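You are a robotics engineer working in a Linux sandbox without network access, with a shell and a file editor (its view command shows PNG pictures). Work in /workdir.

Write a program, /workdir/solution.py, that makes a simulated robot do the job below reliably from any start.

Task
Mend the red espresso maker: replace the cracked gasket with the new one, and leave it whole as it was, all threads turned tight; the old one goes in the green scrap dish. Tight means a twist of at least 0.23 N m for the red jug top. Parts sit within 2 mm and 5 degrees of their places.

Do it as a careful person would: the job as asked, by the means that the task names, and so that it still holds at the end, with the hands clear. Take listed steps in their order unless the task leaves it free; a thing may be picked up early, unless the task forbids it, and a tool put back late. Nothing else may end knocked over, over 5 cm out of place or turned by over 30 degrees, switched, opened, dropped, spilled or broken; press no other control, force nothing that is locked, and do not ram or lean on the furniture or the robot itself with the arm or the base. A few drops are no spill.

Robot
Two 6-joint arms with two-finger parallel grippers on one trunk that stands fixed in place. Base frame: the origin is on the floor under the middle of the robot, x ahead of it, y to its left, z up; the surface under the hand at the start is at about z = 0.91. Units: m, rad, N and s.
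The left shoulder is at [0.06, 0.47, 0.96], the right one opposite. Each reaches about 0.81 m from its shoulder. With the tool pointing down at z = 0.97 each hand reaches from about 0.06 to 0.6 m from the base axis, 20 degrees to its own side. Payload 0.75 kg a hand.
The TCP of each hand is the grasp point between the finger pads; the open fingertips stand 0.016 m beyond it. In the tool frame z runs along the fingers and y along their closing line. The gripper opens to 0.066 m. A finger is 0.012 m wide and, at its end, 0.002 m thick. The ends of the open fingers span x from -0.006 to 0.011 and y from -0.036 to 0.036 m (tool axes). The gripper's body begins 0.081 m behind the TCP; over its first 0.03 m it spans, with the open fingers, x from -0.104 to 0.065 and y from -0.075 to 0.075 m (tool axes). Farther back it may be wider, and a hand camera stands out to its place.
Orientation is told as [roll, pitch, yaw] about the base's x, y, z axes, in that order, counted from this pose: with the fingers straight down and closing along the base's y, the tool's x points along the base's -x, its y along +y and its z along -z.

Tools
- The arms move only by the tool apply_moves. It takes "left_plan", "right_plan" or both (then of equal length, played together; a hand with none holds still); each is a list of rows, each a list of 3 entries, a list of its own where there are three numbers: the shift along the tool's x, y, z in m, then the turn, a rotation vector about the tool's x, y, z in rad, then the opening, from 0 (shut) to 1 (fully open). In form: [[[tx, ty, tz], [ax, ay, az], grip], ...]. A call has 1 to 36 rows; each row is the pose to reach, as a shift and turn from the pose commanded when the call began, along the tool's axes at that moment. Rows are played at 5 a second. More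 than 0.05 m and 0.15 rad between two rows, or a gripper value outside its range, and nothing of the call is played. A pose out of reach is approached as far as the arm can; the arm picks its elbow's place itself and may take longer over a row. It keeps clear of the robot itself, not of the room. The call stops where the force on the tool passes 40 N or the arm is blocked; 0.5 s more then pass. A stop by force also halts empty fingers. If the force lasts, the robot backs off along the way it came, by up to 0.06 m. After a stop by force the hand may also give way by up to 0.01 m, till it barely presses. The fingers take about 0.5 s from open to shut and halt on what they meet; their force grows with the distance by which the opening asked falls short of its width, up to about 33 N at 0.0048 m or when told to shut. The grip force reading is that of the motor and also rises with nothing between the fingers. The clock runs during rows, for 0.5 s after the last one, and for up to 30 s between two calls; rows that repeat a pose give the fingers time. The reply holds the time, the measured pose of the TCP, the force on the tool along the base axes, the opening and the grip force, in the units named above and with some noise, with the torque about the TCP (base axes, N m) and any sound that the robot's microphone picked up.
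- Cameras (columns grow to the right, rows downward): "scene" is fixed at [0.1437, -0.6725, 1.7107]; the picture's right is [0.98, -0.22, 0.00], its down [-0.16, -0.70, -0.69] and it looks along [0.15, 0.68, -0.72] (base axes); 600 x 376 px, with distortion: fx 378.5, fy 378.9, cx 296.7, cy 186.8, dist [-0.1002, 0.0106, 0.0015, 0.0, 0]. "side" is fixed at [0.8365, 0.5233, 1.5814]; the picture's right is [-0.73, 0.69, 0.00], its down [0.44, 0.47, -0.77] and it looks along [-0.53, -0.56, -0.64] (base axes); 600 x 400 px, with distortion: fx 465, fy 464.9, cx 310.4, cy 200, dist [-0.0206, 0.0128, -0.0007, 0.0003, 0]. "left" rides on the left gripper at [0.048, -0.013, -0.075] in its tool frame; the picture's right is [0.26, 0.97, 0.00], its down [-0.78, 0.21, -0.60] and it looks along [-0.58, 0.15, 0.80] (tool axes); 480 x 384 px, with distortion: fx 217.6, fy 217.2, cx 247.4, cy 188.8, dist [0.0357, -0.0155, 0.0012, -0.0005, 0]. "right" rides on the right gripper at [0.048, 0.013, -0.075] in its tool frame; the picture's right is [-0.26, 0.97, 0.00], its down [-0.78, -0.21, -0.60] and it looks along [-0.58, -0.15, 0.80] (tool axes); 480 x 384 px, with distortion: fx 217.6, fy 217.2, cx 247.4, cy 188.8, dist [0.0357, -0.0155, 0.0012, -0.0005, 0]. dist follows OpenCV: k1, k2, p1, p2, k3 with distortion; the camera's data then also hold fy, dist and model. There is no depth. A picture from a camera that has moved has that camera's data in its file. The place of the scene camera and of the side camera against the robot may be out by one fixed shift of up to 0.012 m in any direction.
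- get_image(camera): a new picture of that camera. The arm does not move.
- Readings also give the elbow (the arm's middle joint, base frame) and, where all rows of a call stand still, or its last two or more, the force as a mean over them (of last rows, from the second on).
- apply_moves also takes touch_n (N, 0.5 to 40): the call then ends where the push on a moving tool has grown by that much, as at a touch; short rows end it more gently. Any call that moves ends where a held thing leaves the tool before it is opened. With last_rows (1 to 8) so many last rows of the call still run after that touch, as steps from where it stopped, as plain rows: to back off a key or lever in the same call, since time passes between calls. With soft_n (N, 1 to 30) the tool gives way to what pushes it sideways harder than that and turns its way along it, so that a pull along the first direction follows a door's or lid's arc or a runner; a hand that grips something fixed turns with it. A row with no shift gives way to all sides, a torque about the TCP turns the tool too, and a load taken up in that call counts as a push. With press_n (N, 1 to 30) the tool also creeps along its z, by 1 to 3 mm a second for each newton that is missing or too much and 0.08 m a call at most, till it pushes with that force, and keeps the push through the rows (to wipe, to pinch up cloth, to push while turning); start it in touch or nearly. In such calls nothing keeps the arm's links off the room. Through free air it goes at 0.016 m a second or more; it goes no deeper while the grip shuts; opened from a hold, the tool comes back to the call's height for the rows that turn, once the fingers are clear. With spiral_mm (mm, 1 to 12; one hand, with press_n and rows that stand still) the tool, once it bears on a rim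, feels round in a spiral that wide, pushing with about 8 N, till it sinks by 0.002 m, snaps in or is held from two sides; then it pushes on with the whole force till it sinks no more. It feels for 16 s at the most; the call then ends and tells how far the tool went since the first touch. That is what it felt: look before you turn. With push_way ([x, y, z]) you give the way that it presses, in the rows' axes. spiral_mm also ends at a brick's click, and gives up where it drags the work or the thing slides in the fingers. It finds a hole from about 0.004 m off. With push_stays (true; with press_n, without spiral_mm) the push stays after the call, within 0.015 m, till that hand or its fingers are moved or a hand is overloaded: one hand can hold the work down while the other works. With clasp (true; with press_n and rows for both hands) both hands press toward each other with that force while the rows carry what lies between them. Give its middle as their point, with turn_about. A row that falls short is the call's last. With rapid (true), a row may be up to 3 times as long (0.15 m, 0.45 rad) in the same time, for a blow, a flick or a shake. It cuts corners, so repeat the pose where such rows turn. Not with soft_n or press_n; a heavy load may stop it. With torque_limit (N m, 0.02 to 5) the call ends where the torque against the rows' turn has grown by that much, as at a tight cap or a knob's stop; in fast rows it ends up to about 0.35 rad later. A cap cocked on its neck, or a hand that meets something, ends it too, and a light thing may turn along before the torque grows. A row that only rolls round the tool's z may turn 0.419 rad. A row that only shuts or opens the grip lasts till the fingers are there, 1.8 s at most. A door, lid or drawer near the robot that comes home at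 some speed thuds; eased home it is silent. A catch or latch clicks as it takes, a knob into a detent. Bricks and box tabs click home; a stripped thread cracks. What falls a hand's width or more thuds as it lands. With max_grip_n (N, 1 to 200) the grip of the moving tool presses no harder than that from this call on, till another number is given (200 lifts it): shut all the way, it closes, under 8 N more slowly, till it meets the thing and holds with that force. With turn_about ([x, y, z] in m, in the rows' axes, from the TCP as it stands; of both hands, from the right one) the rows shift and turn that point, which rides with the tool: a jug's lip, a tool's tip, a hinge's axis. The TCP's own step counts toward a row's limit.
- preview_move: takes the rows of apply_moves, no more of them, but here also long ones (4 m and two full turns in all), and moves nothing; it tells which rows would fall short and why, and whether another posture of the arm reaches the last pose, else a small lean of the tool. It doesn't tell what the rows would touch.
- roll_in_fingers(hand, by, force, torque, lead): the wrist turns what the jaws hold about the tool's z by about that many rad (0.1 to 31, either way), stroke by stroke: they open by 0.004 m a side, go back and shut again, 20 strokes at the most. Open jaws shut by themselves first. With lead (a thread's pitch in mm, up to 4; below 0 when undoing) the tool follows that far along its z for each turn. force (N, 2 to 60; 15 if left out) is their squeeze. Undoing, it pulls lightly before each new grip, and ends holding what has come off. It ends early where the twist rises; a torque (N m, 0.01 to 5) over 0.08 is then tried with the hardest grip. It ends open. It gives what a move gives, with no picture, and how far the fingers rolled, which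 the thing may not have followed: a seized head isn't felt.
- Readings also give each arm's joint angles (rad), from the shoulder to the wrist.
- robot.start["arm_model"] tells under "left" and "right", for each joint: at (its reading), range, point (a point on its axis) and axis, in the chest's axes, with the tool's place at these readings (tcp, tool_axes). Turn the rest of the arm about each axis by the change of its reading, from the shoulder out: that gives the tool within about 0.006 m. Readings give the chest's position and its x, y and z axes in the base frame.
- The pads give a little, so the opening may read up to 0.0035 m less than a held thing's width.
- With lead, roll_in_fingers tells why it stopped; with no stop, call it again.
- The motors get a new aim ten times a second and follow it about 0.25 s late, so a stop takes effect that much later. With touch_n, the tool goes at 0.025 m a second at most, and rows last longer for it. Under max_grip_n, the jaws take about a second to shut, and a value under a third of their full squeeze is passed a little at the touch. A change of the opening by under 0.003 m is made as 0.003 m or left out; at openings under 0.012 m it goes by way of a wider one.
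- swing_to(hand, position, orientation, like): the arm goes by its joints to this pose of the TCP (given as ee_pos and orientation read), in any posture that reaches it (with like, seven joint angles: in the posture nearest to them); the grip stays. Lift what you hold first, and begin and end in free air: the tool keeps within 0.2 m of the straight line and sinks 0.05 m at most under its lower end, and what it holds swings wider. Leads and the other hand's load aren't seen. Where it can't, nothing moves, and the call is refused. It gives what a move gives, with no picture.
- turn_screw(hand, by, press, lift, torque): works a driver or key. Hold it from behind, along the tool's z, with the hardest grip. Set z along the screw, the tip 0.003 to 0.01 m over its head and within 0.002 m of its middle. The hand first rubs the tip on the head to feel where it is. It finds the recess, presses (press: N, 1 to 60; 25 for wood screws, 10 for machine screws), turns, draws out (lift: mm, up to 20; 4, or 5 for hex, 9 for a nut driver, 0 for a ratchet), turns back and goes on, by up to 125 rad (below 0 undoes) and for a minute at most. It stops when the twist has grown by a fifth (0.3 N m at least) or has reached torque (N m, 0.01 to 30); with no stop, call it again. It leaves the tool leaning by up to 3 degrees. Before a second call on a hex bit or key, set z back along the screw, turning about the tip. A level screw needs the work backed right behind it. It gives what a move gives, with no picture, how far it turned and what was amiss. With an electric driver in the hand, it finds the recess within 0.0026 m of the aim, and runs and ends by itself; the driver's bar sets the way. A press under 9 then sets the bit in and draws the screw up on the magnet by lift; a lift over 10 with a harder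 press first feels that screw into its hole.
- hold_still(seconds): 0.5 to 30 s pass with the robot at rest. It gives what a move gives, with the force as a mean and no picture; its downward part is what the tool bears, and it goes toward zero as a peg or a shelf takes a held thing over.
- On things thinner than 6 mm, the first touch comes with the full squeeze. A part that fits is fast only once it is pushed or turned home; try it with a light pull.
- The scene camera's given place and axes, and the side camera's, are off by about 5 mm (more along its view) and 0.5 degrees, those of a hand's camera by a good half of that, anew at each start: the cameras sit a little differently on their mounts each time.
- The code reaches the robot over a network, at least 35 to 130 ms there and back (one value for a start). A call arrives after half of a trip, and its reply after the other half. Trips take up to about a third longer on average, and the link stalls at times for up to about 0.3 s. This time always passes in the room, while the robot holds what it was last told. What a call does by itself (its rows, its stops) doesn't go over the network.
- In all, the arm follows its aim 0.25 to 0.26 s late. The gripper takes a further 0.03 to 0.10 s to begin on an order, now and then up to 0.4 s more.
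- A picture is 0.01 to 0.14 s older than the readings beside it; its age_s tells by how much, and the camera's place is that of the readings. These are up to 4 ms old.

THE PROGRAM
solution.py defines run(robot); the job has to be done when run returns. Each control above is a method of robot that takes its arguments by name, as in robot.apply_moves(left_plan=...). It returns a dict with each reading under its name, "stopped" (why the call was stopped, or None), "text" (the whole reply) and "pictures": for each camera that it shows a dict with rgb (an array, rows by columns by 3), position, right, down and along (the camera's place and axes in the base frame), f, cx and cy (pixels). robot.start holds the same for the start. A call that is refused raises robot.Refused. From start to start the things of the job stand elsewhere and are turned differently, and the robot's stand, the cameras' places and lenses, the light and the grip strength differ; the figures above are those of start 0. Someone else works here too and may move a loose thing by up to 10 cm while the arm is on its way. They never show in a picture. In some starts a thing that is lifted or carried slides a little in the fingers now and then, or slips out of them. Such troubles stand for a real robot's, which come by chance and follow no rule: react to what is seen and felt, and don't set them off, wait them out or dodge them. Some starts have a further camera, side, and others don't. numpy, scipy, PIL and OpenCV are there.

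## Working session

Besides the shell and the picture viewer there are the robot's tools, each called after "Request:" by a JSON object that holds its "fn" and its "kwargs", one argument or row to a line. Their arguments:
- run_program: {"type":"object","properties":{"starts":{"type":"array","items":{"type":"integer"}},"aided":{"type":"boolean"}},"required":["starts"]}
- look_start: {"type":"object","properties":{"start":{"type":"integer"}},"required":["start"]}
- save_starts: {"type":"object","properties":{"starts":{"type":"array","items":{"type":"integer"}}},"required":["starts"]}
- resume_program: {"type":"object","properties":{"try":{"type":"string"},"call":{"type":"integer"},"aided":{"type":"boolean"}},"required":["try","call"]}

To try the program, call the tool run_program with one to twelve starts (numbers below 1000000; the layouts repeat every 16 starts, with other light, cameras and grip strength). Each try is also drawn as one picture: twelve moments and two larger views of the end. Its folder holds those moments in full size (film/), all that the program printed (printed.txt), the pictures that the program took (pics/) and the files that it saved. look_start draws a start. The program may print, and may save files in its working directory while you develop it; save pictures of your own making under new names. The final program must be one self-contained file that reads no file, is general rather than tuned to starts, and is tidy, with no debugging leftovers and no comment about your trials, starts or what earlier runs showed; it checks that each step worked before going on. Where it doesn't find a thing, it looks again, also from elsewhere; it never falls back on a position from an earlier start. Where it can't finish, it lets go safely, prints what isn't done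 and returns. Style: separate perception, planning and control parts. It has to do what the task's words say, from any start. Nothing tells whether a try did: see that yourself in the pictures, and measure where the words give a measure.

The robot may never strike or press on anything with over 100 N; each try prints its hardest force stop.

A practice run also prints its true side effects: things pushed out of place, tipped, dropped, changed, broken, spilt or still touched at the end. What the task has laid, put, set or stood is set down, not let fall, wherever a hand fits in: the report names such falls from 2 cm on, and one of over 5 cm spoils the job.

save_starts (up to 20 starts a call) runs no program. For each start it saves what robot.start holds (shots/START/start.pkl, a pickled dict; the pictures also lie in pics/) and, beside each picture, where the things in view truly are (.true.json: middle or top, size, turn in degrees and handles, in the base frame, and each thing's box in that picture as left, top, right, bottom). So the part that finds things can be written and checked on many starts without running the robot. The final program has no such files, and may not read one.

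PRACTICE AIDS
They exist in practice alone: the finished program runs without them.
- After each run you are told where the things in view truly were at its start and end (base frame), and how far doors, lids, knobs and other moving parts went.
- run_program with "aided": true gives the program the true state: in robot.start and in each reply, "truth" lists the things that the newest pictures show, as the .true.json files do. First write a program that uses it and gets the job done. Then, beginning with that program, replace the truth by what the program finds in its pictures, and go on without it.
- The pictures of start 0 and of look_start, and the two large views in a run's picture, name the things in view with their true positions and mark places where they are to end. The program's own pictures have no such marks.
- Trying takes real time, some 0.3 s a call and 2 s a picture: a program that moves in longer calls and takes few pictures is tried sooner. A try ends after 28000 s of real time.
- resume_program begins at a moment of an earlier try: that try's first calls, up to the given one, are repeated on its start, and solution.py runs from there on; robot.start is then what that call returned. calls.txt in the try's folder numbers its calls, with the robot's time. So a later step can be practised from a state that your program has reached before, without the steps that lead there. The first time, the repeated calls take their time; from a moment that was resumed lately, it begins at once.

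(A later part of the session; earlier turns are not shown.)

```bash
cd /workdir; ls; ls src dev; cat dev/mk.sh; wc -l src/*.py; cat dev/hook2.py
```

```text
__pycache__
dev
pics
runs
shots
solution.py
src
start0
dev:
b1.py
b2.py
b3.py
base.py
ck.py
common.py
crank.py
dj.py
e1.py
e10.py
e11.py
e12.py
e13.py
e14.py
e15.py
e16.py
e17.py
e18.py
e19.py
e2.py
e20.py
e21.py
e22.py
e23.py
e3.py
e4.py
e5.py
e6.py
e7.py
e8.py
e9.py
ed.py
en.py
en2.py
en3.py
f1.py
fq.py
gk.py
h1.py
hm.py
hm2.py
hook.py
hook2.py
hook2_old.py
j1.py
j2.py
jt.py
k1.py
k2.py
kin.py
lay.py
lg.py
lib.py
loc.py
mk.sh
mont.py
ov.py
p1.py
p2.py
pl.py
pl2.py
q1.py
q2.py
q3.py
q4.py
q5.py
q6.py
q7.py
q8.py
r1.py
r2.py
r3.py
r4.py
s1.py
s2.py
s3.py
s4.py
s5.py
s6.py
show.sh
sp.py
src_explore
src_v1
src_v2
src_v3
surv0.pkl
surv1.pkl
surv10.pkl
surv11.pkl
surv12.pkl
surv13.pkl
surv14.pkl
surv15.pkl
surv2.pkl
surv3.pkl
surv4.pkl
surv5.pkl
surv6.pkl
surv7.pkl
surv8.pkl
surv9.pkl
sv.py
sv2.py
sv3.py
t1.py
t2.py
t3.py
t4.py
t5.py
t6.py
t7.py
t8.py
th.py
tj.py
tr.py
ts.py
tt.py
tw.py
v1.py
v2.py
v3.py
va.py
views.py
vw.py
world0.pkl
world1.pkl
world10.pkl
world11.pkl
world12.pkl
world13.pkl
world14.pkl
world15.pkl
world2.pkl
world3.pkl
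world4.pkl
world5.pkl
world6.pkl
world7.pkl
world8.pkl
world9.pkl
x1.py
x10.py
x11.py
x2.py
x3.py
x4.py
x5.py
x6.py
x7.py
x8.py
x9.py
zp.py
zt.py

src:
a_geometry.py
b_counter.py
c_things.py
c_world.py
d_chain.py
e_plans.py
f_arm.py
g_hands.py
h_job.py
#!/bin/bash
# mk.sh VERBOSE [RESUME] [LAST] [extra file]
cd /workdir
(cat src/*.py; echo "VERBOSE = ${1:-0}; RESUME = ${2:-None}; LAST = ${3:-99}"; cat dev/hook2.py; [ -n "$4" ] && cat $4) > solution.py
python3 -m py_compile solution.py && python3 -m pyflakes solution.py 2>/dev/null | head
   149 src/a_geometry.py
   320 src/b_counter.py
   394 src/c_things.py
   222 src/c_world.py
   129 src/d_chain.py
   392 src/e_plans.py
   238 src/f_arm.py
   282 src/g_hands.py
   375 src/h_job.py
  2501 total
import pickle, time, glob, traceback, sys
np.set_printoptions(suppress=True, linewidth=200, precision=4)
class Logged:
    def __init__(s, robot):
        s.r = robot; s.start = robot.start; s.Refused = robot.Refused; s.n = 0; s.pics = 0; s.truth = s.start.get('truth'); s.log = []
    def __getattr__(s, name):
        if name.startswith('__'): raise AttributeError(name)
        def f(**k):
            s.n += 1; s.pics += name == 'get_image'
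            t0 = time.time(); r = getattr(s.r, name)(**k); SPENT[name] = SPENT.get(name, 0) + time.time() - t0
            s.log.append((s.n, name, {a: b for a, b in k.items() if 'plan' not in a}, {a: b for a, b in r.items() if a != 'pictures'}))
            if r.get('truth'): s.truth = r['truth']
            if r.get('stopped'): say('STOPPED', r['stopped'][:150])
            t = r.get('text', '')
            for line in t.splitlines():
                if 'sound' in line.lower() or 'heard' in line.lower() or 'microphone' in line.lower(): say('SOUND', line[:150])
            return r
        return f
    def __getstate__(s): return {'n': s.n, 'pics': s.pics}
    def __setstate__(s, d): s.__dict__.update(d)
ROBOT = None; VIEWS = []; SPENT = {}
def fmt(step): return '%s mm %s deg' % ((step[:3] * 1000).round(1), np.degrees(step[3:]).round(1))
def fpose(P): return '(%.1f %.1f h%.1f t%.1f y%.0f)' % (P.p[0] * 1000, P.p[1] * 1000, P.height * 1000, math.degrees(P.tilt), math.degrees(P.yaw))
CRANK = []
def T_(key): return ([t for t in (ROBOT.truth or []) if key in t['name']] or [None])[0]
def tw(): return (T_('red jug top')['yaw'] - T_('two-cup boiler')['yaw'] + 90) % 360 - 90 if T_('red jug top') and T_('two-cup boiler') else 999
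def say(*a):
    if a[0] == 'crank': CRANK.append('%d:%02d' % (tw(), a[1] * 100)); return
    if CRANK: line = ' '.join(CRANK); CRANK.clear(); say('CRANK', line)
    line = ' '.join(str(x) for x in [ROBOT.n if ROBOT else ''] + [fpose(x) if isinstance(x, Pose) else '%.4f' % x if isinstance(x, float) else x for x in a])
    if not ROBOT: print(line); return
    open('log.txt', 'a').write(line + '\n')
    if a[0] in LOUD: print(line[:200], flush=True)
LOUD = ('SETBACK', '== TROUBLE', 'STOPPED', 'SOUND', 'NOT SEALED', '== DONE', 'VERDICT')
TRUE_NAMES = {'jug': 'red jug top', 'boiler': 'two-cup boiler', 'plate': 'plate', 'old gasket': 'cracked', 'new gasket': 'new gasket', 'dish': 'dish', 'box': 'box'}
def truth(name):
    for t in (ROBOT.truth or []) if ROBOT else []:
        if TRUE_NAMES[name] in t['name']: return 'T %s y%s t%s %s' % (t.get('centre'), t.get('yaw'), t.get('tilt'), t.get('foot_top_z'))
    return ''
def _wrap(cls, name, after):
    old = getattr(cls, name)
    def new(self, *a, **k):
        n = ROBOT.n if ROBOT else 0; r = old(self, *a, **k); after(self, a, r, n); return r
    setattr(cls, name, new)
def _look(arm, a, v, n):
    v.n = ROBOT.n; v.truth = ROBOT.truth; v.tool = arm.pose; c = View.__new__(View); c.__dict__.update(view_state(v)); pickle.dump(to_plain(c, {}), open('views.pk', 'ab'))
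    if not v.located: say('   not located', arm.hand)
_wrap(Arm, 'look', _look)
_wrap(Arm, 'settle', lambda arm, a, r, n: (VERBOSE or not r or ROBOT.n - n > 9) and say('   settle', r, ROBOT.n - n, fmt(arm.miss(a[0], *a[2:3]))))
_wrap(Arm, 'shut', lambda arm, a, r, n: VERBOSE and say('   shut', r))
_wrap(World, 'recheck', lambda w, a, r, n: (VERBOSE or not r) and say('   recheck', a[0], r, w.places[a[0]], truth(a[0])))
_wrap(World, 'align', lambda w, a, r, n: (VERBOSE or not r) and say('   align', r, w.places['boiler'], truth('boiler')))
_wrap(World, 'sight_held', lambda w, a, r, n: (VERBOSE or not r) and say('   held', a[0], r, 'guess', a[2], truth(a[0])))
def view_state(v): return {k: x for k, x in v.__dict__.items() if k not in ('smooth', 'light', 'colour')}
def view_restore(v, d):
    v.__dict__.update(d); v.smooth = cv2.GaussianBlur(v.rgb.astype(np.float32), (0, 0), 0.6); v.light = v.smooth.mean(2); v.colour = v.smooth / (v.level * np.exp(v.tint))
View.__getstate__ = view_state; View.__setstate__ = view_restore
class Dumper(pickle.Pickler):
    def persistent_id(s, o): return o.__name__ if isinstance(o, type) and globals().get(o.__name__) is o else None
class Loader(pickle.Unpickler):
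    def persistent_load(s, n): return globals()[n]
def _flat(o): return (_make, (type(o).__name__,), o.__getstate__() if type(o).__name__ in ('View', 'Logged') else o.__dict__)
def to_plain(o, memo):
    n = type(o).__name__
    if id(o) in memo: return memo[id(o)]
    if globals().get(n) is type(o):
        if isinstance(o, tuple): return {'__tuple': n, 'v': [to_plain(x, memo) for x in o]}
        r = memo[id(o)] = {'__class': n}
        d = o.__getstate__() if n in ('View', 'Logged') else o.__dict__
        r['d'] = {k: (None if n == 'Link' and k == 'readings' else to_plain(x, memo)) for k, x in d.items()}; return r
    if isinstance(o, dict):
        r = memo[id(o)] = {}; r.update({k: to_plain(x, memo) for k, x in o.items()}); return r
    if isinstance(o, list): return [to_plain(x, memo) for x in o]
    return o
def from_plain(o, memo):
    if id(o) in memo: return memo[id(o)]
    if isinstance(o, dict):
        if '__tuple' in o: return globals()[o['__tuple']](*[from_plain(x, memo) for x in o['v']])
        if '__class' in o:
            c = globals()[o['__class']]; r = memo[id(o)] = c.__new__(c); d = {k: from_plain(x, memo) for k, x in o['d'].items()}
            r.__setstate__(d) if o['__class'] in ('View', 'Logged') else r.__dict__.update(d); return r
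        r = memo[id(o)] = {}; r.update({k: from_plain(x, memo) for k, x in o.items()}); return r
    if isinstance(o, list): return [from_plain(x, memo) for x in o]
    return o
def save(o, f): pickle.dump(to_plain(o, {}), open(f, 'wb'))
def fetch(f): return from_plain(pickle.load(open(f, 'rb')), {})
def run(robot):
    global ROBOT
    ROBOT = Logged(robot); t0 = time.time(); first = 0
    if RESUME and robot.start['clock'] > 1:
        import re
        for f in sorted(glob.glob('/workdir/runs/*/log.txt')):
            for m in re.finditer(r'== STEP (\d+) .* clock (\S+)', open(f).read()):
                if -0.1 < robot.start['clock'] - float(m[2]) < 4 and f.split('/')[3] in RESUME: first, folder = int(m[1]), f[:-8]
        print('RESUMED', folder, first); job = fetch(folder + '/state%d.pkl' % first)
        ROBOT.n = job.link.robot.n; job.link.robot = ROBOT; job.link.readings = robot.start
        job.world.__dict__.setdefault('home', job.__dict__.get('home')); job.hands.__dict__.setdefault('pinch_depth', 0.0002)
    else: job = Job(ROBOT)
    try:
        for k, (what, step) in list(enumerate(job.steps()))[first:LAST + 1]:
            say('== STEP', k, what, 'pics', ROBOT.pics, '%.0fs' % (time.time() - t0), 'clock', job.link.readings['clock']); save(job, 'state%d.pkl' % k); job.persist(step)
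        save(job, 'state%d.pkl' % (k + 1)); k < len(job.steps()) - 1 or job.withdraw(); say('== DONE', 'pics', ROBOT.pics, '%.0fs' % (time.time() - t0))
    except Trouble as e: say('== TROUBLE', e); print(''.join(traceback.format_tb(e.__traceback__)[-3:]))
    except Exception: traceback.print_exc(file=sys.stdout, limit=-4)
    finally:
        say('TIME %.0f cpu %.0f' % (time.time() - t0, time.process_time()), {a: round(b) for a, b in SPENT.items()})
        pickle.dump(ROBOT.log, open('log.pkl', 'wb')); save(job, 'stateX.pkl')
```

```bash
cd /workdir; cat src/h_job.py
```

```text
# ----------------------------------------------------------------------------
# Control: the job
# ----------------------------------------------------------------------------

HOLD_SLACK = np.array([0.0007, 0.0007, 0.001, 0.015, 0.015, 0.02])
HOLD_WIDTHS = (0.0595, 0.0642)
CRANK_SLACK = np.array([0.0015, 0.001, 0.0015, 0.015, 0.015, 0.03])
CENTRING_SLACK = np.array([0.0015, 0.00015, 0.0006, 0.012, 0.035, 0.05])
SEAL_TORQUE, TIGHT_TORQUE, LOOSENING_TORQUE = 0.18, 0.5, 1.6
SEALING_ATTEMPTS = 6
LONGEST_STROKE = 5.2
OVERTURN = 0.6
SNUG = math.radians(42)
FIRST_CRANK = math.radians(80)


class Job:
    def __init__(self, robot):
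        self.link, self.world = Link(robot), World()
        self.hands = Hands(self.link, self.world)
        self.arms, self.planner = self.hands.arms, self.hands.planner
        self.setup = None

    def steps(self):
        return [("find the things", self.survey),
                ("take the jug off", self.take_jug_off),
                ("lay the filter plate aside", self.park_plate),
                ("put the cracked gasket in the dish", self.scrap_gasket),
                ("fit the new gasket", self.fit_gasket),
                ("put the filter plate back", self.fit_plate),
                ("screw the jug on tight", self.seal),
                ("stand the pot where it stood", self.restore)]

    # Finding the things

    def survey(self):
        world = self.world
        if not world.counter.views:
            self.map_counter()
        self.discover("jug")
        self.scale_map()
        for name in BLOCKS:
            self.discover(name)
        world.note("new gasket", lying("new gasket", world.places["box"].p, FLOORS["box"]))
        world.chart()

    def map_counter(self):
        counter = self.world.counter
        counter.add(View("scene", self.link.robot.start["pictures"]["scene"]))
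        for arm in self.arms.values():
            views = []
            for pose in lookouts(arm.hand):
                arm.swing(arm.chain.posture(pose))
                views.append(arm.look())
                if views[-1].located:
                    counter.add(views[-1])
            arm.mount = fit_mount(arm.nominal_mount, views) or arm.mount
            for view in views:
                view.mount = arm.mount
        counter.adjust()
        self._relearn()

    def discover(self, name):
        """Finds a thing in the pictures so far, or else in more pictures from other places."""
        further = [(hand, pose) for hand in HANDS for pose in lookouts(hand, FURTHER_LOOKOUTS)]
        while not self.world.discover(name):
            if not further:
                raise Trouble(f"the {name} is not to be found")
            hand, pose = further.pop(0)
            arm = self.hands.alone(hand)
            self.hands.travel(arm, arm.chain.leaned(pose))
            view = arm.look()
            if view.located:
                self.world.counter.add(view)

    def scale_map(self):
        """Takes the map's scale from the jug's known size in a close view."""
        world = self.world
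        for roll in (0.0, 0.5, -0.5, 1.0):
            jug = world.jug_on(world.places["boiler"])
            arm = self.hands.alone(self.planner.nearest_hand(jug.p))
            self.hands.travel(arm, arm.chain.leaned(above(arm.chain, jug.p, 0.185, roll)))
            view = arm.look()
            seen, size, share = fit_edges(view, jug, [0.03, 0.03, 0, 0, 0, 0], jug_edges, (25, 15, 8, 4, 3), True)
            say("size", size, share)
            if view.located and share > 0.6 and apart(seen, jug) < 0.02:
                world.counter.add(view)
                world.counter.rescale(seen.p, 1 / size)
                self._relearn()
                world.note("jug", handle_yaw(view, seen))
                return
            world.note("jug", find_jug(view, jug) or jug)
        raise Trouble("the red espresso maker can't be seen from near")

    def _relearn(self):
        for arm in self.arms.values():
            arm.forget()
            for view in self.world.counter.views:
                if view.camera == arm.hand:
                    arm.learn(view)

    # Two hands at the pot

    def arrange(self):
        """Stands the pot so that both hands can work at it."""
        world, boiler = self.world, self.world.places["boiler"]
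        self.setup = setup = self.planner.setup()
        say("setup", setup.worker, setup.boiler, math.degrees(setup.way))
        if apart(boiler, setup.boiler) > 0.002 or abs(wrapped(boiler.yaw - setup.boiler.yaw)) > 0.02:
            self.hands.bring("jug", [world.jug_on(setup.boiler)], keep_turn=True)
        if apart(world.places["boiler"], setup.boiler) > 0.012:
            raise Setback("the pot does not stand where it was put")

    @contextmanager
    def boiler_held(self):
        """The helper grips the boiler's waist from the side, and presses it on the counter."""
        world, arm, way = self.world, self.arms[self.setup.helper], self.setup.way
        self.hands.travel(arm, holder_pose(world.places["boiler"], way, WATCH_BACK), FULL_OPENING)
        reached = WATCH_BACK
        try:
            for back, ease in ((0.06, 4), (0.04, 2), (0.018, 1), (0.0, 1)):
                if not world.align(arm.look()):
                    raise Missing("jug")
                goal, reached = holder_pose(world.places["boiler"], way, back), back
                arm.move(goal, 0.003 + back / 5)
                arm.settle(goal, ease * HOLD_SLACK)
            world.touched()
            say("holder", arm.shut())
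            if not HOLD_WIDTHS[0] < arm.opening < HOLD_WIDTHS[1]:
                raise Setback("the fingers did not close on the boiler's waist")
            arm.relax(rows=3, press=13)
            yield
        finally:
            arm.open()
            arm.follow([holder_pose(world.places["boiler"], way, back) for back in np.arange(reached, WATCH_BACK + 0.001, 0.008)])

    def crank(self, sense, span, limit):
        """Turns the held pot's jug with the worker's open hand, till the torque passes a limit. Gives the torque at each step."""
        world, hands, arm = self.world, self.hands, self.arms[self.setup.worker]
        jug = world.places["jug"]
        span = min(span, HANDLE_SWEEP - sense * wrapped(jug.yaw - self.setup.way))
        span, spanner = best_spanner(arm.chain, jug, sense, span)
        hands.travel(arm, arm.chain.leaned(spanner.pose(jug, 0, SPANNER_SLACK, 0.05)), FULL_OPENING)
        angle, torques = 0.0, [0.0]
        try:
            for up in (0.022, 0.0):
                jug = hands.confirm(arm, "jug")
                goal = spanner.pose(jug, 0, SPANNER_SLACK, up)
                arm.move(goal, 0.005 + up / 4)
                arm.settle(goal, CRANK_SLACK)
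            arm.move(spanner.pose(jug), twist=0.04)
            while angle < span - 0.01 and torques[-1] < limit:
                sealing = world.twist + sense * angle < 0.5
                step = min((0.05 if sense < 0 else 0.12) * (1 if sealing else 2.5), span - angle)
                poses = between(spanner.pose(jug, angle), spanner.pose(jug, angle + step), 1, 0.04)
                if arm.follow(poses) and arm.follow(poses[-1:], 2):
                    raise Setback("the hand was stopped at the jug's handle")
                angle += step
                torques.append(arm.wrist_torque)
                say("crank", torques[-1])
        finally:
            angle = max(0.0, angle + sense * wrapped(arm.pose.yaw - spanner.pose(jug, angle).yaw))
            world.turn_jug(sense * angle)
            up = max(0.0, arm.pose.height - spanner.pose(jug).height - 0.002)
            arm.move(spanner.pose(jug, angle, SPANNER_SLACK, up), twist=0.05)
            arm.move(arm.chain.leaned(arm.pose.shifted(UP * (0.04 - up))), 0.008)
        return torques

    def twirl(self, arm, angle):
        """Turns the jug by its knob in one stroke, and keeps hold of it."""
        jug = self.world.places["jug"]
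        spin = bearing(jug.p - arm.chain.shoulder) - angle / 2 - jug.yaw
        self.hands.take(arm, "jug", Pose([0, 0, 0]).spun(spin) @ grip_on("jug", arm.hand, 0))
        before = arm.pose.height
        arm.screw(angle, SEATS["jug"] * angle / THREAD, 22 if angle > 0 else 14)
        say("twirl", angle, arm.wrist_torque, arm.pose.height - before)
        self.world.turn_jug(angle)

    def read_valve(self, arm):
        for pose in valve_lookouts(arm.chain, self.world.places["boiler"], self.world.twist):
            self.hands.travel(arm, pose, FULL_OPENING)
            view = arm.look()
            if (self.world.twist is None or self.world.recheck("jug", view)) and self.world.read_valve(view):
                say("valve", self.world.places["boiler"], self.world.twist and math.degrees(self.world.twist))
                return
        raise Missing("boiler" if self.world.twist is None else "jug")

    def loosen(self):
        self.arrange()
        with self.boiler_held():
            torques = self.crank(1, CRANK_SPAN, LOOSENING_TORQUE)
        if torques[-1] > LOOSENING_TORQUE:
            raise Setback("the jug does not come loose")

    def take_jug_off(self):
        """Screws the jug off by its knob, while the helper watches whether the boiler stays behind; then stands it aside."""
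        world, hands = self.world, self.hands
        if world.twist is None:
            return
        if world.twist < SNUG:
            self.loosen()
        if apart(world.places["boiler"], self.setup.boiler) > 0.02:
            self.arrange()
        worker, helper = self.arms[self.setup.worker], self.arms[self.setup.helper]
        hands.travel(helper, holder_pose(world.places["boiler"], self.setup.way, WATCH_BACK))
        if THREAD + OVERTURN - world.twist > LONGEST_STROKE:
            self.twirl(worker, (THREAD + OVERTURN - world.twist) / 2)
            hands.let_go(worker, "jug")
        self.twirl(worker, max(OVERTURN, THREAD + OVERTURN - world.twist))
        worker.relax()
        standing = worker.pose
        hands.held = hands.held._replace(grip=world.places["jug"].inverse() @ standing)
        before = helper.look()
        worker.rise(0.019, 0.003)
        if not stays_behind(before, helper.look(), world.places["boiler"]):
            worker.move(standing.shifted(UP * -0.002), 0.003)
            hands.let_go(worker, "jug")
            self.read_valve(worker)
            if world.twist < FIRST_CRANK - 0.3:
                self.loosen()
            raise Setback("the jug does not come off")
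        world.opened()
        hands.retire(helper)
        hands.deliver(self.planner.jug_stand(hands.held))

    # The parts

    def park_plate(self):
        world = self.world
        if world.off_seat("plate") < 0.06:
            self.hands.bring("plate", self.planner.parking("plate", self.planner.nearest_hand(world.places["boiler"].p)))

    def scrap_gasket(self):
        world, name = self.world, "old gasket"
        if world.off_seat(name) < 0.005:
            self.hands.unseat(name)
        if not world.in_dish(name):
            self.hands.bring(name, [lying(name, world.places["dish"].p, FLOORS["dish"])], "dish")
        if not world.in_dish(name):
            raise Setback("the cracked gasket does not lie in the dish")

    def fit_gasket(self):
        world, name = self.world, "new gasket"
        if world.off_seat(name) > 0.004:
            self.hands.bring(name, [world.seat(name)], "boiler")
        if world.off_seat(name) < 0.004 and not world.seated(name):
            self.centre(name)
        if not world.seated(name):
            raise Setback("the new gasket does not lie in its seat")

    def fit_plate(self):
        world = self.world
        if "plate" not in world.stack():
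            self.fit_gasket()
            self.hands.bring("plate", [world.seat("plate")], "boiler")
        if world.off_seat("plate") < 0.004:
            self.centre("plate")
        world.lined_up = world.seated("plate")
        if not world.lined_up:
            self.park_plate()
            self.hands.search("new gasket")
            raise Setback("the filter plate does not lie in its seat")

    def centre(self, name):
        """Lines a part up with the boiler's neck, by closing the fingers lightly on both, twice crosswise. The plate is
        narrower than the neck, so each time the fingers then rise straight up and close on it alone."""
        world, hands = self.world, self.hands
        arm = hands.alone(self.planner.nearest_hand(world.places["boiler"].p))
        for roll in (math.pi / 2, 0.0):
            hands.travel(arm, above(arm.chain, world.places["boiler"].p, 0.08, roll), FULL_OPENING)
            middle = (hands.confirm(arm, name).p + world.places["boiler"].p) / 2
            goal = above(arm.chain, middle, 0.0555, roll)
            arm.settle(goal.shifted(UP * 0.016), 3 * HOLD_SLACK, FINGERTIP)
            arm.move(goal, 0.004)
            arm.settle(goal, np.array([0.0015, 0.0007, 0.0012, 0.01, 0.02, 0.1]), FINGERTIP)
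            arm.shut(5)
            say("centre", arm.opening)
            if name == "plate":
                goal = arm.pose.shifted(UP * (COUNTER + SEATS[name] - arm.pose.outward(FINGERTIP)[2]))
                arm.open()
                arm.hinge(FINGERTIP, goal.height - arm.pose.height)
                if arm.settle(goal, CENTRING_SLACK, FINGERTIP, 30):
                    arm.shut(5)
                    say("centre", arm.opening, (arm.miss(goal, FINGERTIP) * 1000).round(2))
            arm.open()
            arm.rise(0.02)
        hands.confirm(arm, name)

    def fit_jug(self):
        """Stands the jug on the boiler, turned so that it will come tight as it was."""
        world, hands = self.world, self.hands
        if world.twist is None:
            if not world.lined_up:
                self.fit_plate()
            self.read_valve(hands.alone(self.planner.nearest_hand(world.places["boiler"].p)))
            hands.bring("jug", [world.seat("jug").spun(THREAD)], "boiler", keep_turn=True)

    def spin_down(self):
        """Screws the jug down by its knob, till it is snug or the boiler turns along."""
        world, hands = self.world, self.hands
        arm = hands.alone(self.planner.nearest_hand(world.places["jug"].p))
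        for _ in range(3):
            before = world.twist
            strokes = math.ceil((before - SNUG) / LONGEST_STROKE) if before > FIRST_CRANK else 0
            for _ in range(strokes):
                self.twirl(arm, (SNUG - before) / strokes)
                hands.let_go(arm, "jug")
            self.read_valve(arm)
            if world.twist < FIRST_CRANK or abs(before - world.twist) < 0.5:
                return

    def tighten(self, overrun):
        """Turns the jug home, and at most so far beyond. Tells whether it has sealed: the torque has to build up over
        the last degrees and stay, and the jug has to end as it was on the boiler."""
        world = self.world
        self.spin_down()
        self.arrange()
        with self.boiler_held():
            torques = self.crank(-1, max(world.twist, 0.0) + overrun, TIGHT_TORQUE)
        self.read_valve(self.hands.alone(self.setup.worker))
        say("tight", math.degrees(world.twist), world.places["jug"].height)
        if world.twist > 0.17 and torques[-1] < TIGHT_TORQUE:
            raise Setback("the jug is not yet home")
        return min(torques[-5:]) > SEAL_TORQUE and max(torques[-2:]) > 0.3 and abs(world.twist) < 0.17

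    def seal(self):
        """Closes the pot. If it does not seal, it is opened and the parts are lined up anew."""
        for attempts_left in reversed(range(SEALING_ATTEMPTS)):
            self.persist(self.fit_jug)
            if self.persist(lambda: self.tighten(0.35 if attempts_left else math.inf)):
                return
            if attempts_left:
                say("NOT SEALED")
                self.persist(self.take_jug_off)
        print("The jug is turned as far as it goes, but it does not feel sealed.")

    def restore(self):
        world = self.world
        if apart(world.places["boiler"], world.home) > 0.02 or abs(wrapped(world.places["jug"].yaw - world.home.yaw)) > 0.25:
            self.hands.bring("jug", [world.home], keep_turn=True)

    # Going through the steps

    def persist(self, step):
        """Does a step, which takes up its work again wherever a setback has left it."""
        for attempts_left in reversed(range(6)):
            try:
                return step()
            except Setback as setback:
                say("SETBACK", setback)
                self.hands.set_down()
                if not attempts_left:
                    raise Trouble(str(setback))
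                if isinstance(setback, Missing):
                    self.hands.search(setback.name)

    def withdraw(self):
        with suppress(Trouble):
            self.hands.set_down()
        for arm in sorted(self.arms.values(), key=lambda arm: -arm.pose.height):
            with suppress(Trouble):
                self.hands.retire(arm)


def run(robot):
    job = Job(robot)
    steps = job.steps()
    try:
        while steps:
            job.persist(steps[0][1])
            del steps[0]
    except Trouble as trouble:
        print(f"Stopped, as {trouble}. Not done: {'; '.join(what for what, _ in steps)}.")
    finally:
        job.withdraw()
```

```bash
cd /workdir; cat src/f_arm.py src/g_hands.py
```

```text
# ----------------------------------------------------------------------------
# Control: one arm
# ----------------------------------------------------------------------------

class Link:
    """The robot, with its latest readings."""

    def __init__(self, robot):
        self.robot = robot
        self.readings = robot.start

    def call(self, name, **arguments):
        """A refused call has moved nothing, and is tried again: a way for a swing may be found another time."""
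        for tries_left in reversed(range(4)):
            try:
                reply = getattr(self.robot, name)(**arguments)
            except self.robot.Refused as refusal:
                if not tries_left:
                    raise Setback(f"{name} was refused: {refusal}")
            else:
                self.readings = reply if "left_ee_pos" in reply else self.readings
                return reply

    def view(self, camera):
        return View(camera, self.call("get_image", camera=camera)["pictures"][camera])


class Arm:
    """Moves a hand to true poses. The joints' zero errors are learned from located pictures, and the friction's
    dead band is made up for in the commands."""

    def __init__(self, link, hand, counter):
        self.link, self.hand, self.counter = link, hand, counter
        start = link.robot.start
        self.chain = Chain(start, hand)
        self.nominal_mount = self.chain.tool.inverse() @ View(hand, start["pictures"][hand]).told
        self.mount = self.nominal_mount
        self.forget()
        self.command = self.read_q()
        self.grip = min(1.0, self.opening / FULL_OPENING)
        self.stickiness = np.full((2, 6), 0.85)

    # What is known about the arm

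    def reading(self, name):
        return self.link.readings[f"{self.hand}_{name}"]

    @property
    def opening(self):
        return float(self.reading("opening"))

    def read_q(self):
        """The joint angles, whose readings come in coarse steps, refined by the reading of the tool's pose."""
        q = np.array(self.reading("joint angles"))[JOINTS]
        pose, jacobian = self.chain.jacobian(q)
        miss = pose.step_to(Pose(self.reading("ee_pos"), tool_axes(*self.reading("orientation"))))
        noise = np.diag(np.repeat([0.2, 2.5], 3) ** 2)
        return q + jacobian.T @ np.linalg.solve(jacobian @ jacobian.T + noise, miss)

    @property
    def wrist_torque(self):
        return float(STIFFNESS[5] * abs(self.read_q() - self.command)[5])

    @property
    def balls(self):
        return hand_balls(self.pose, self.opening)

    def forget(self):
        self.errors = np.zeros(9)
        self.doubt = np.diag(np.r_[0.02, 0.02, 0.03, 0.06, 0.04, 0.04, 0.008, 0.008, 0.004] ** 2)
        self.learned_at = None

    def pose_at(self, q):
        return self.chain.pose(q + self.errors[:6]).shifted(self.errors[6:])

    @property
    def pose(self):
        return self.pose_at(self.read_q())

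    def q_for(self, goal, near=None):
        near = self.read_q() if near is None else near
        q, miss = self.chain.solve(goal.shifted(-self.errors[6:]), near + self.errors[:6])
        return q - self.errors[:6], miss

    def learn(self, view):
        """Kalman step on the joints' zero errors and the arm's place in the map."""
        if self.learned_at is not None:
            moved = np.minimum(np.abs(view.q - self.learned_at), 0.3) + 0.01
            self.doubt = self.doubt + np.diag(np.r_[moved * 0.02 ** 2, [moved.max() * 0.001 ** 2] * 3])
        self.learned_at = view.q
        seen = view.pose @ self.mount.inverse()
        before = self.errors
        for _ in range(2):
            jacobian = np.c_[self.chain.jacobian(view.q + self.errors[:6])[1], np.eye(6)[:, :3]]
            miss = self.pose_at(view.q).step_to(seen) + jacobian @ (self.errors - before)
            noise = np.diag(np.repeat([0.0002, 0.001], 3) ** 2)
            gain = self.doubt @ jacobian.T @ np.linalg.inv(jacobian @ self.doubt @ jacobian.T + noise)
            self.errors = before + gain @ miss
        self.doubt = (np.eye(9) - gain @ jacobian) @ self.doubt

    def look(self):
        """A picture from this hand, located on the counter if that can be done."""
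        view = self.link.view(self.hand)
        view.q, view.opening, view.mount = self.read_q(), self.opening, self.mount
        view.pose = self.pose @ self.mount
        if self.counter.locate(view, wide=self.learned_at is None):
            self.learn(view)
        return view

    # Moves

    def sag_and_band(self, q):
        lever = self.chain.load(q)
        sag = lever * [0, 0.07, 0.027, 0, 0, 0]
        band = np.array([0.003, 0.004, 0.004, 0.004, 0.005, 0.005]) + np.abs(lever) * [0, 0.055, 0.025, 0, 0, 0]
        return sag, band

    def _rows(self, commands, grip):
        base = self.chain.pose(self.command).inverse()
        steps = [base @ self.chain.pose(q) for q in commands]
        return [[step.p.tolist(), turn_of(step.R).tolist(), float(grip)] for step in steps]

    def play(self, commands, grip=None, **options):
        """Sends joint commands as rows; tells why the call was stopped, if it was."""
        self.grip = self.grip if grip is None else grip
        for first in range(0, len(commands), 36):
            part = commands[first:first + 36]
            reply = self.link.call("apply_moves", **{f"{self.hand}_plan": self._rows(part, self.grip)}, **options)
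            self.command = part[-1]
            if reply["stopped"]:
                self.command = self.read_q()
                with suppress(Setback):
                    self.swing(self.command)
                return reply["stopped"]
        return None

    def _spaced(self, commands, stride=0.04, twist=0.12):
        """The commands with more put between them where a row would be too long."""
        spaced, last = [], self.command
        for q in commands:
            step = self.chain.pose(last).step_to(self.chain.pose(q))
            count = max(1, math.ceil(max(norm(step[:3]) / stride, norm(step[3:]) / twist, np.abs(q - last).max() / 0.3)))
            spaced += [last + (q - last) * k / count for k in range(1, count + 1)]
            last = q
        return spaced

    def _led(self, path):
        """Commands that bring the joints along a path in spite of sag and friction."""
        commands, at = [], self.read_q()
        for q in path:
            sag, band = self.sag_and_band(q)
            commands.append(q - sag + band * np.clip((q - at) / 0.003, -1, 1))
            at = np.where(np.abs(q - at) > 0.003, q, at)
        return commands

    def follow(self, poses, rest=1):
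        """Goes through poses that lie close together, and stays some rows at the last one."""
        q, path = self.read_q(), []
        for pose in poses:
            q, miss = self.q_for(pose, q)
            if miss > 0.002:
                raise Setback(f"the {self.hand} arm does not reach")
            path.append(q)
        commands = self._spaced(self._led(path))
        return self.play(commands + commands[-1:] * rest)

    def move(self, goal, stride=0.015, twist=0.1):
        return self.follow(between(self.pose, goal, stride, twist))

    def rise(self, height, stride=0.01):
        return self.move(self.pose.shifted(UP * height), stride)

    def hinge(self, point, height):
        """Raises or lowers a point of the tool by the shoulder alone. The other joints stay stuck, so nothing strays."""
        q = self.read_q()
        shares = np.linspace(0, 1, 2 + int(abs(height) / 0.003))[1:]
        commands = self._spaced(self._led([self.chain.hinged(q, point, share * height) for share in shares]))
        return self.play(commands + commands[-1:])

    def screw(self, angle, rise, press):
        """Rolls the wrist about the vertical, while the tool presses down and rises with a thread."""
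        first = self.read_q()
        last = self.q_for(self.pose.shifted(UP * rise))[0]
        last[5] += math.copysign(angle, angle * self.chain.jacobian(first)[1][5, 5])
        lead = self.chain.give(first, press) - self.sag_and_band(first)[0]
        return self.play(self._spaced([first + lead] * 2 + [last + lead] * 2))

    def swing(self, q):
        """Goes by the joints to these angles; this also fixes the commanded pose anew."""
        command = self._led([q])[0]
        pose = self.chain.pose(command)
        orientation = Rotation.from_matrix(pose.R @ TOOL_DOWN).as_euler("xyz")
        reply = self.link.call("swing_to", hand=self.hand, position=pose.p.tolist(), orientation=orientation.tolist(),
                               like=np.insert(command, 2, 0.0).tolist())
        self.command = self.read_q() if reply["stopped"] else command
        if reply["stopped"]:
            raise Setback(f"the {self.hand} arm was stopped")

    def relax(self, grip=None, rows=1, press=0.0, **options):
        """Commands the place where the arm is, so that it neither creeps nor pushes, or only presses down."""
        q = self.read_q()
        command = q - self.sag_and_band(q)[0] + self.chain.give(q, press)
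        return self.play(self._spaced([command]) + [command] * (rows - 1), grip, **options)

    def shut(self, force=200):
        self.play([self.command] * (3 if force > 30 else 6), 0.0, max_grip_n=force)
        return self.opening

    def open(self, width=FULL_OPENING):
        self.relax(width / FULL_OPENING, 4, max_grip_n=200)

    def miss(self, goal, point=TCP):
        """The step that a point of the tool lacks to a goal, along and about the goal's own axes."""
        return ((self.pose @ Pose(point)).step_to(goal @ Pose(point)).reshape(2, 3) @ goal.R).ravel()

    def settle(self, goal, slack, point=TCP, tries=20):
        """Fine positioning in free air, till a point of the tool misses by less than the slack on each of its axes."""
        for attempt in range(tries):
            q, miss = self.read_q(), self.miss(goal, point) / slack
            if np.abs(miss).max() < 1:
                if attempt:
                    return True
                self.relax()
                continue
            effect = np.kron(np.eye(2), goal.R.T) @ self.chain.jacobian(q + self.errors[:6], point)[1] / slack[:, None]
            step = best_joint_step(effect, miss)
            way, driven = np.sign(step), np.flatnonzero(step)
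            sag, band = self.sag_and_band(q)
            edges = (way > 0).astype(int), np.arange(6)
            rest = q + step - sag
            drive = self._spaced([rest + way * band * self.stickiness[edges]])
            if self.play(drive + drive[-1:] * 3 + [rest]):
                return False
            short = (q + step - self.read_q()) * way + 0.002 * (np.abs(self.read_q() - q) < 0.3 * np.abs(step))
            self.stickiness[edges] = np.clip(self.stickiness[edges] + 0.3 * np.isin(range(6), driven) * short / band, 0.4, 1.6)
        return False


# ----------------------------------------------------------------------------
# Control: fetching things and laying them down
# ----------------------------------------------------------------------------

PINCH_SLACK = np.array([0.002, 0.001, 0.00022, 0.03, 0.02, 0.06])
PINCH_WIDTHS = (0.0033, 0.005)
LIFT_STRIDE = 0.004


class Hands:
    """Both arms, moving things about."""

    def __init__(self, link, world):
        self.world = world
        self.arms = {hand: Arm(link, hand, world.counter) for hand in HANDS}
        self.planner = Planner(world, {hand: arm.chain for hand, arm in self.arms.items()})
        self.held = None  # The carry that is under way.
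        self.pinch_depth = 0.0006

    def other(self, arm):
        return self.arms[HANDS[arm.hand == "left"]]

    # Empty hands

    def travel(self, arm, goal, opening=None):
        """Brings the empty hand through free air to a pose."""
        errors = arm.errors[:6]
        last = arm.chain.posture(goal.shifted(-arm.errors[6:]), FULL_REACH)
        if last is None:
            raise Setback(f"the {arm.hand} arm does not reach")
        for q in plan_route(arm.chain, arm.read_q() + errors, last, arm.opening, self.world.solids(), self.other(arm).balls):
            arm.swing(q - errors)
        if opening is not None and abs(arm.opening - opening) > 0.003:
            arm.open(opening)

    def retire(self, arm):
        rest = lookouts(arm.hand)[-1]
        if norm(arm.pose.p - rest.p) > 0.03:
            self.travel(arm, rest)

    def alone(self, hand):
        """The arm of a hand, with the other one out of its way."""
        self.retire(self.other(self.arms[hand]))
        return self.arms[hand]

    def search(self, name):
        """Looks from many places for a thing that is not where it was thought to be."""
        for hand, pose in self.planner.vantages(name):
            with suppress(Setback):
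                arm = self.alone(hand)
                self.travel(arm, pose, FULL_OPENING)
                if self.world.recheck(name, arm.look()):
                    return
        raise Trouble(f"the {name} is not to be found")

    def inspect(self, arm, name):
        """Looks at a thing, and gives its pose."""
        if not self.world.recheck(name, arm.look()):
            raise Missing(name)
        return as_it_lies(self.world.places[name])

    def confirm(self, arm, name):
        """Gives a thing's pose from a new look; a setback if it is not about as it was thought to be."""
        before = self.world.places[name]
        place = self.inspect(arm, name)
        step = before.step_to(place)
        if norm(step[:3]) > 0.015 or norm(step[3:5]) > 0.12 or abs(step[5]) > 0.35:
            raise Setback(f"the {name} has moved")
        return place

    # Gripping

    def approach(self, arm, name, grip):
        """Brings the open fingers to just over a thing, looking at it on the way in. Gives the tool's pose for the grip."""
        style = STYLES[name]
        self.travel(arm, (as_it_lies(self.world.places[name]) @ grip).shifted(UP * style.hover), style.opening)
        near = (self.confirm(arm, name) @ grip).shifted(UP * style.near)
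        arm.move(near)
        arm.settle(near, 3 * style.slack)
        return self.confirm(arm, name) @ grip

    def take(self, arm, name, grip):
        style = STYLES[name]
        arm.settle(self.approach(arm, name, grip), style.slack)
        self.world.touched()
        if not style.widths[0] < arm.shut(style.force) < style.widths[1]:
            self.let_go(arm, name)
            raise Setback(f"the fingers did not close rightly on the {name}")
        self.held = Carry(arm.hand, name, as_it_lies(self.world.places[name]).inverse() @ arm.pose, None)

    def let_go(self, arm, name):
        arm.open(STYLES[name].opening)
        self.held = None
        arm.move(arm.chain.leaned(arm.pose.shifted(UP * STYLES[name].hover), FULL_REACH - 0.004), 0.01)

    def unseat(self, name):
        """Frees a gasket from the funnel's lip, which leaves the fingers about a millimetre of its wall. They feel
        their way down to that, and lay the gasket askew on the lip, where it can be gripped well."""
        world, style = self.world, STYLES[name]
        hand, grip = self.planner.grip(name)
        arm = self.alone(hand)
        self.approach(arm, name, grip)
        for _ in range(8):
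            if world.off_seat(name) > 0.005:
                return
            ring = upright(*world.places[name].p[:2], SEATS[name], world.places[name].yaw)
            goal = (ring @ grip).shifted(UP * (style.depth - self.pinch_depth))
            arm.settle(goal, PINCH_SLACK, tries=30)
            h0 = arm.pose.outward(FINGERTIP)[2] - COUNTER
            width = arm.shut(style.force)
            say("pinch", self.pinch_depth, h0, arm.pose.outward(FINGERTIP)[2] - COUNTER, width, arm.reading("grasp_force"))
            self.pinch_depth += 0.0003 if width < 0.0046 else -0.0003
            if PINCH_WIDTHS[0] < width < PINCH_WIDTHS[1]:
                shift = world.seat(name).p - ring.p + 0.009 * unit((ring.p - goal.outward(FINGERTIP)) * [1, 1, 0])
                lifted = goal.shifted(UP * 0.0045)
                arm.follow(between(arm.pose, lifted, 0.0015, 0.1) + between(lifted, lifted.shifted(shift), 0.002, 0.1))
            arm.open(style.opening)
            arm.rise(0.008)
            self.inspect(arm, name)
        raise Setback(f"the {name} does not come off its seat")

    # Carrying

    def _load_pose(self, arm):
        return arm.pose @ self.held.grip.inverse()

    def _guard(self, arm, stopped):
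        """Checks that a move has left the thing in the fingers."""
        name = self.held.name
        if arm.opening < STYLES[name].widths[0] - 0.002:
            self.world.dropped(name, self._load_pose(arm))
            self.let_go(arm, name)
            raise Missing(name)
        if stopped:
            raise Setback(f"the arm was stopped with the {name}")

    def _shift(self, arm, goal):
        if norm(goal.p - arm.pose.p) > 0.003:
            self._guard(arm, arm.move(goal))

    def _regard(self, arm):
        """Looks how the thing sits in the fingers."""
        view = arm.look()
        self._guard(arm, None)
        seen = self.world.sight_held(self.held.name, view, self._load_pose(arm), arm.pose.outward(FINGERTIP))
        if seen is not None:
            self.held = self.held._replace(grip=seen.inverse() @ arm.pose)
        return view

    def _tool_for(self, arm, pose):
        """The tool's pose that puts the thing at a pose; if that is out of reach, the thing stays tilted as it is."""
        goal, load = pose @ self.held.grip, self._load_pose(arm)
        if arm.chain.posture(goal, FULL_REACH) is None:
            return arm.pose.shifted(pose.p - load.p + UP * 0.03 * math.sin(load.tilt))
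        return goal

    def _carry(self, arm, target):
        """Carries the thing to just above a target. Where it has to rise, it does so gently and straight up."""
        poses = [self._load_pose(arm)]
        path = self.planner.path(self.held._replace(target=target), levelled(poses[0]))
        if path is None:
            raise Setback(f"there is no way to carry the {self.held.name}")
        for pose in path:
            if pose.height > poses[-1].height + 0.002:
                poses += between(poses[-1], poses[-1].shifted(UP * (pose.height - poses[-1].height)), LIFT_STRIDE, 1)
            poses += between(poses[-1], pose, 0.02, 0.16)
        self._guard(arm, arm.follow([pose @ self.held.grip for pose in poses[1:]]))

    def _glances(self, arm):
        """Poses from which the hand looks past the flat part in its fingers, at what lies under it."""
        back = unit(arm.pose.R[:, 0] * [-1, -1, 0])
        shifts = [0.035 * back, 0.035 * back + 0.02 * UP]
        if self.held.name in SHADES:
            shifts = [np.zeros(3), 0.012 * unit((arm.pose.p - self._load_pose(arm).p) * [1, 1, 0])] + shifts
        return [arm.chain.leaned(arm.pose.shifted(shift)) for shift in shifts]

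    def _aim(self, arm, target, support):
        """The target, moved along with what the thing is to lie on."""
        world, over = self.world, arm.pose
        if support is None or self.held.name == "jug":
            self._regard(arm)
            return target
        world.note(self.held.name, self._load_pose(arm))
        before = world.places[support]
        for pose in self._glances(arm):
            self._shift(arm, pose)
            if world.recheck(support, self._regard(arm)):
                break
        else:
            raise Missing(support)
        shift = world.places[support].p - before.p
        if norm(shift) > 0.02:
            raise Setback(f"the {support} has moved")
        self._shift(arm, over)
        return target.shifted(shift)

    def _lay(self, arm, target, exactly):
        """Lowers the thing to a target, and lets go."""
        name = self.held.name
        (self._stand if name == "jug" else self._lay_flat)(arm, target, exactly)
        self._guard(arm, None)
        self.let_go(arm, name)

    def _lay_flat(self, arm, target, exactly):
        style = STYLES[self.held.name]
        near = target.shifted(UP * (style.seat_near if exactly else 0.008))
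        self._guard(arm, arm.move(self._tool_for(arm, near)))
        arm.settle(self._tool_for(arm, near), 3 * style.slack)
        if exactly:
            self._regard(arm)
        drop = style.drop if exactly else 0.002
        arm.settle(self._tool_for(arm, target.shifted(UP * drop)), SEAT_SLACK if exactly else 2 * style.slack)

    def _line_up(self, arm, pose, slack):
        """Brings the jug to where the shoulder alone can lower it through a pose. Gives its collar's place in the hand."""
        collar = self.held.grip.inward(UP * COLLAR_HEIGHT)
        hover = arm.pose_at(arm.chain.hinged(arm.q_for(self._tool_for(arm, pose))[0], collar, 0.01))
        if norm(arm.miss(hover, collar)[:3]) > 0.003:
            self._guard(arm, arm.move(hover))
        arm.settle(hover, slack, collar, 30)
        return collar

    def _stand(self, arm, target, exactly):
        """Lowers the jug till it stands; a setback if it does so too early, or not at all. Its collar has less than a
        millimetre of play round the parts on the boiler, and must not push them aside."""
        level = target.shifted(UP * (STYLES["jug"].seat_near if exactly else 0.0))
        collar = self._line_up(arm, level, 5 * COLLAR_SLACK)
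        if exactly:
            self._regard(arm)
            collar = self._line_up(arm, level, COLLAR_SLACK)
            self.world.lined_up = False
        self._guard(arm, arm.hinge(collar, target.height - 0.004 - self._load_pose(arm).height))
        self._regard(arm)
        height = self._load_pose(arm).height - target.height
        say("jug height", height)
        if not -0.0025 < height < 0.0035:
            raise Setback("the jug does not come to stand")

    def deliver(self, target, support=None):
        """Carries the thing that is in the hand to a target, and lays it down there. If that fails, it goes back."""
        arm, name, world = self.arms[self.held.hand], self.held.name, self.world
        origin = levelled(world.places[name])
        if "boiler" in world.load(name):
            target = target.shifted(UP * (origin.height - target.height))
        try:
            self._carry(arm, target)
            target = self._aim(arm, target, support)
            self._lay(arm, target, support == "boiler")
        except Setback:
            if self.held:
                self._carry(arm, origin)
                self._lay(arm, origin, False)
                world.put(name, origin)
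            raise
        world.put(name, target)
        arm.open()
        self.inspect(arm, name)

    def bring(self, name, targets, support=None, keep_turn=False):
        """Brings a thing to one of the targets, the best first, by way of the other hand if need be."""
        for _ in range(3):
            carry, last_leg = self.planner.leg(name, targets, keep_turn)
            say("carry", name, carry.hand, last_leg, carry.target)
            self.take(self.alone(carry.hand), name, carry.grip)
            self.deliver(carry.target, support if last_leg else None)
            if last_leg:
                return self.arms[carry.hand]
        raise Setback(f"the {name} does not get to its place")

    def set_down(self):
        """Lowers whatever is still in a hand till it rests on something, and lets go."""
        if self.held:
            arm, name = self.arms[self.held.hand], self.held.name
            load = self._load_pose(arm)
            for height in np.arange(load.height, lying(self.world.load(name)[-1], load.p).height - 0.005, -0.004):
                arm.move(levelled(load).shifted(UP * (height - load.height)) @ self.held.grip)
                if self._load_pose(arm).height > height + 0.005:
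                    break
            self.world.put(name, self._load_pose(arm))
            self.let_go(arm, name)
```

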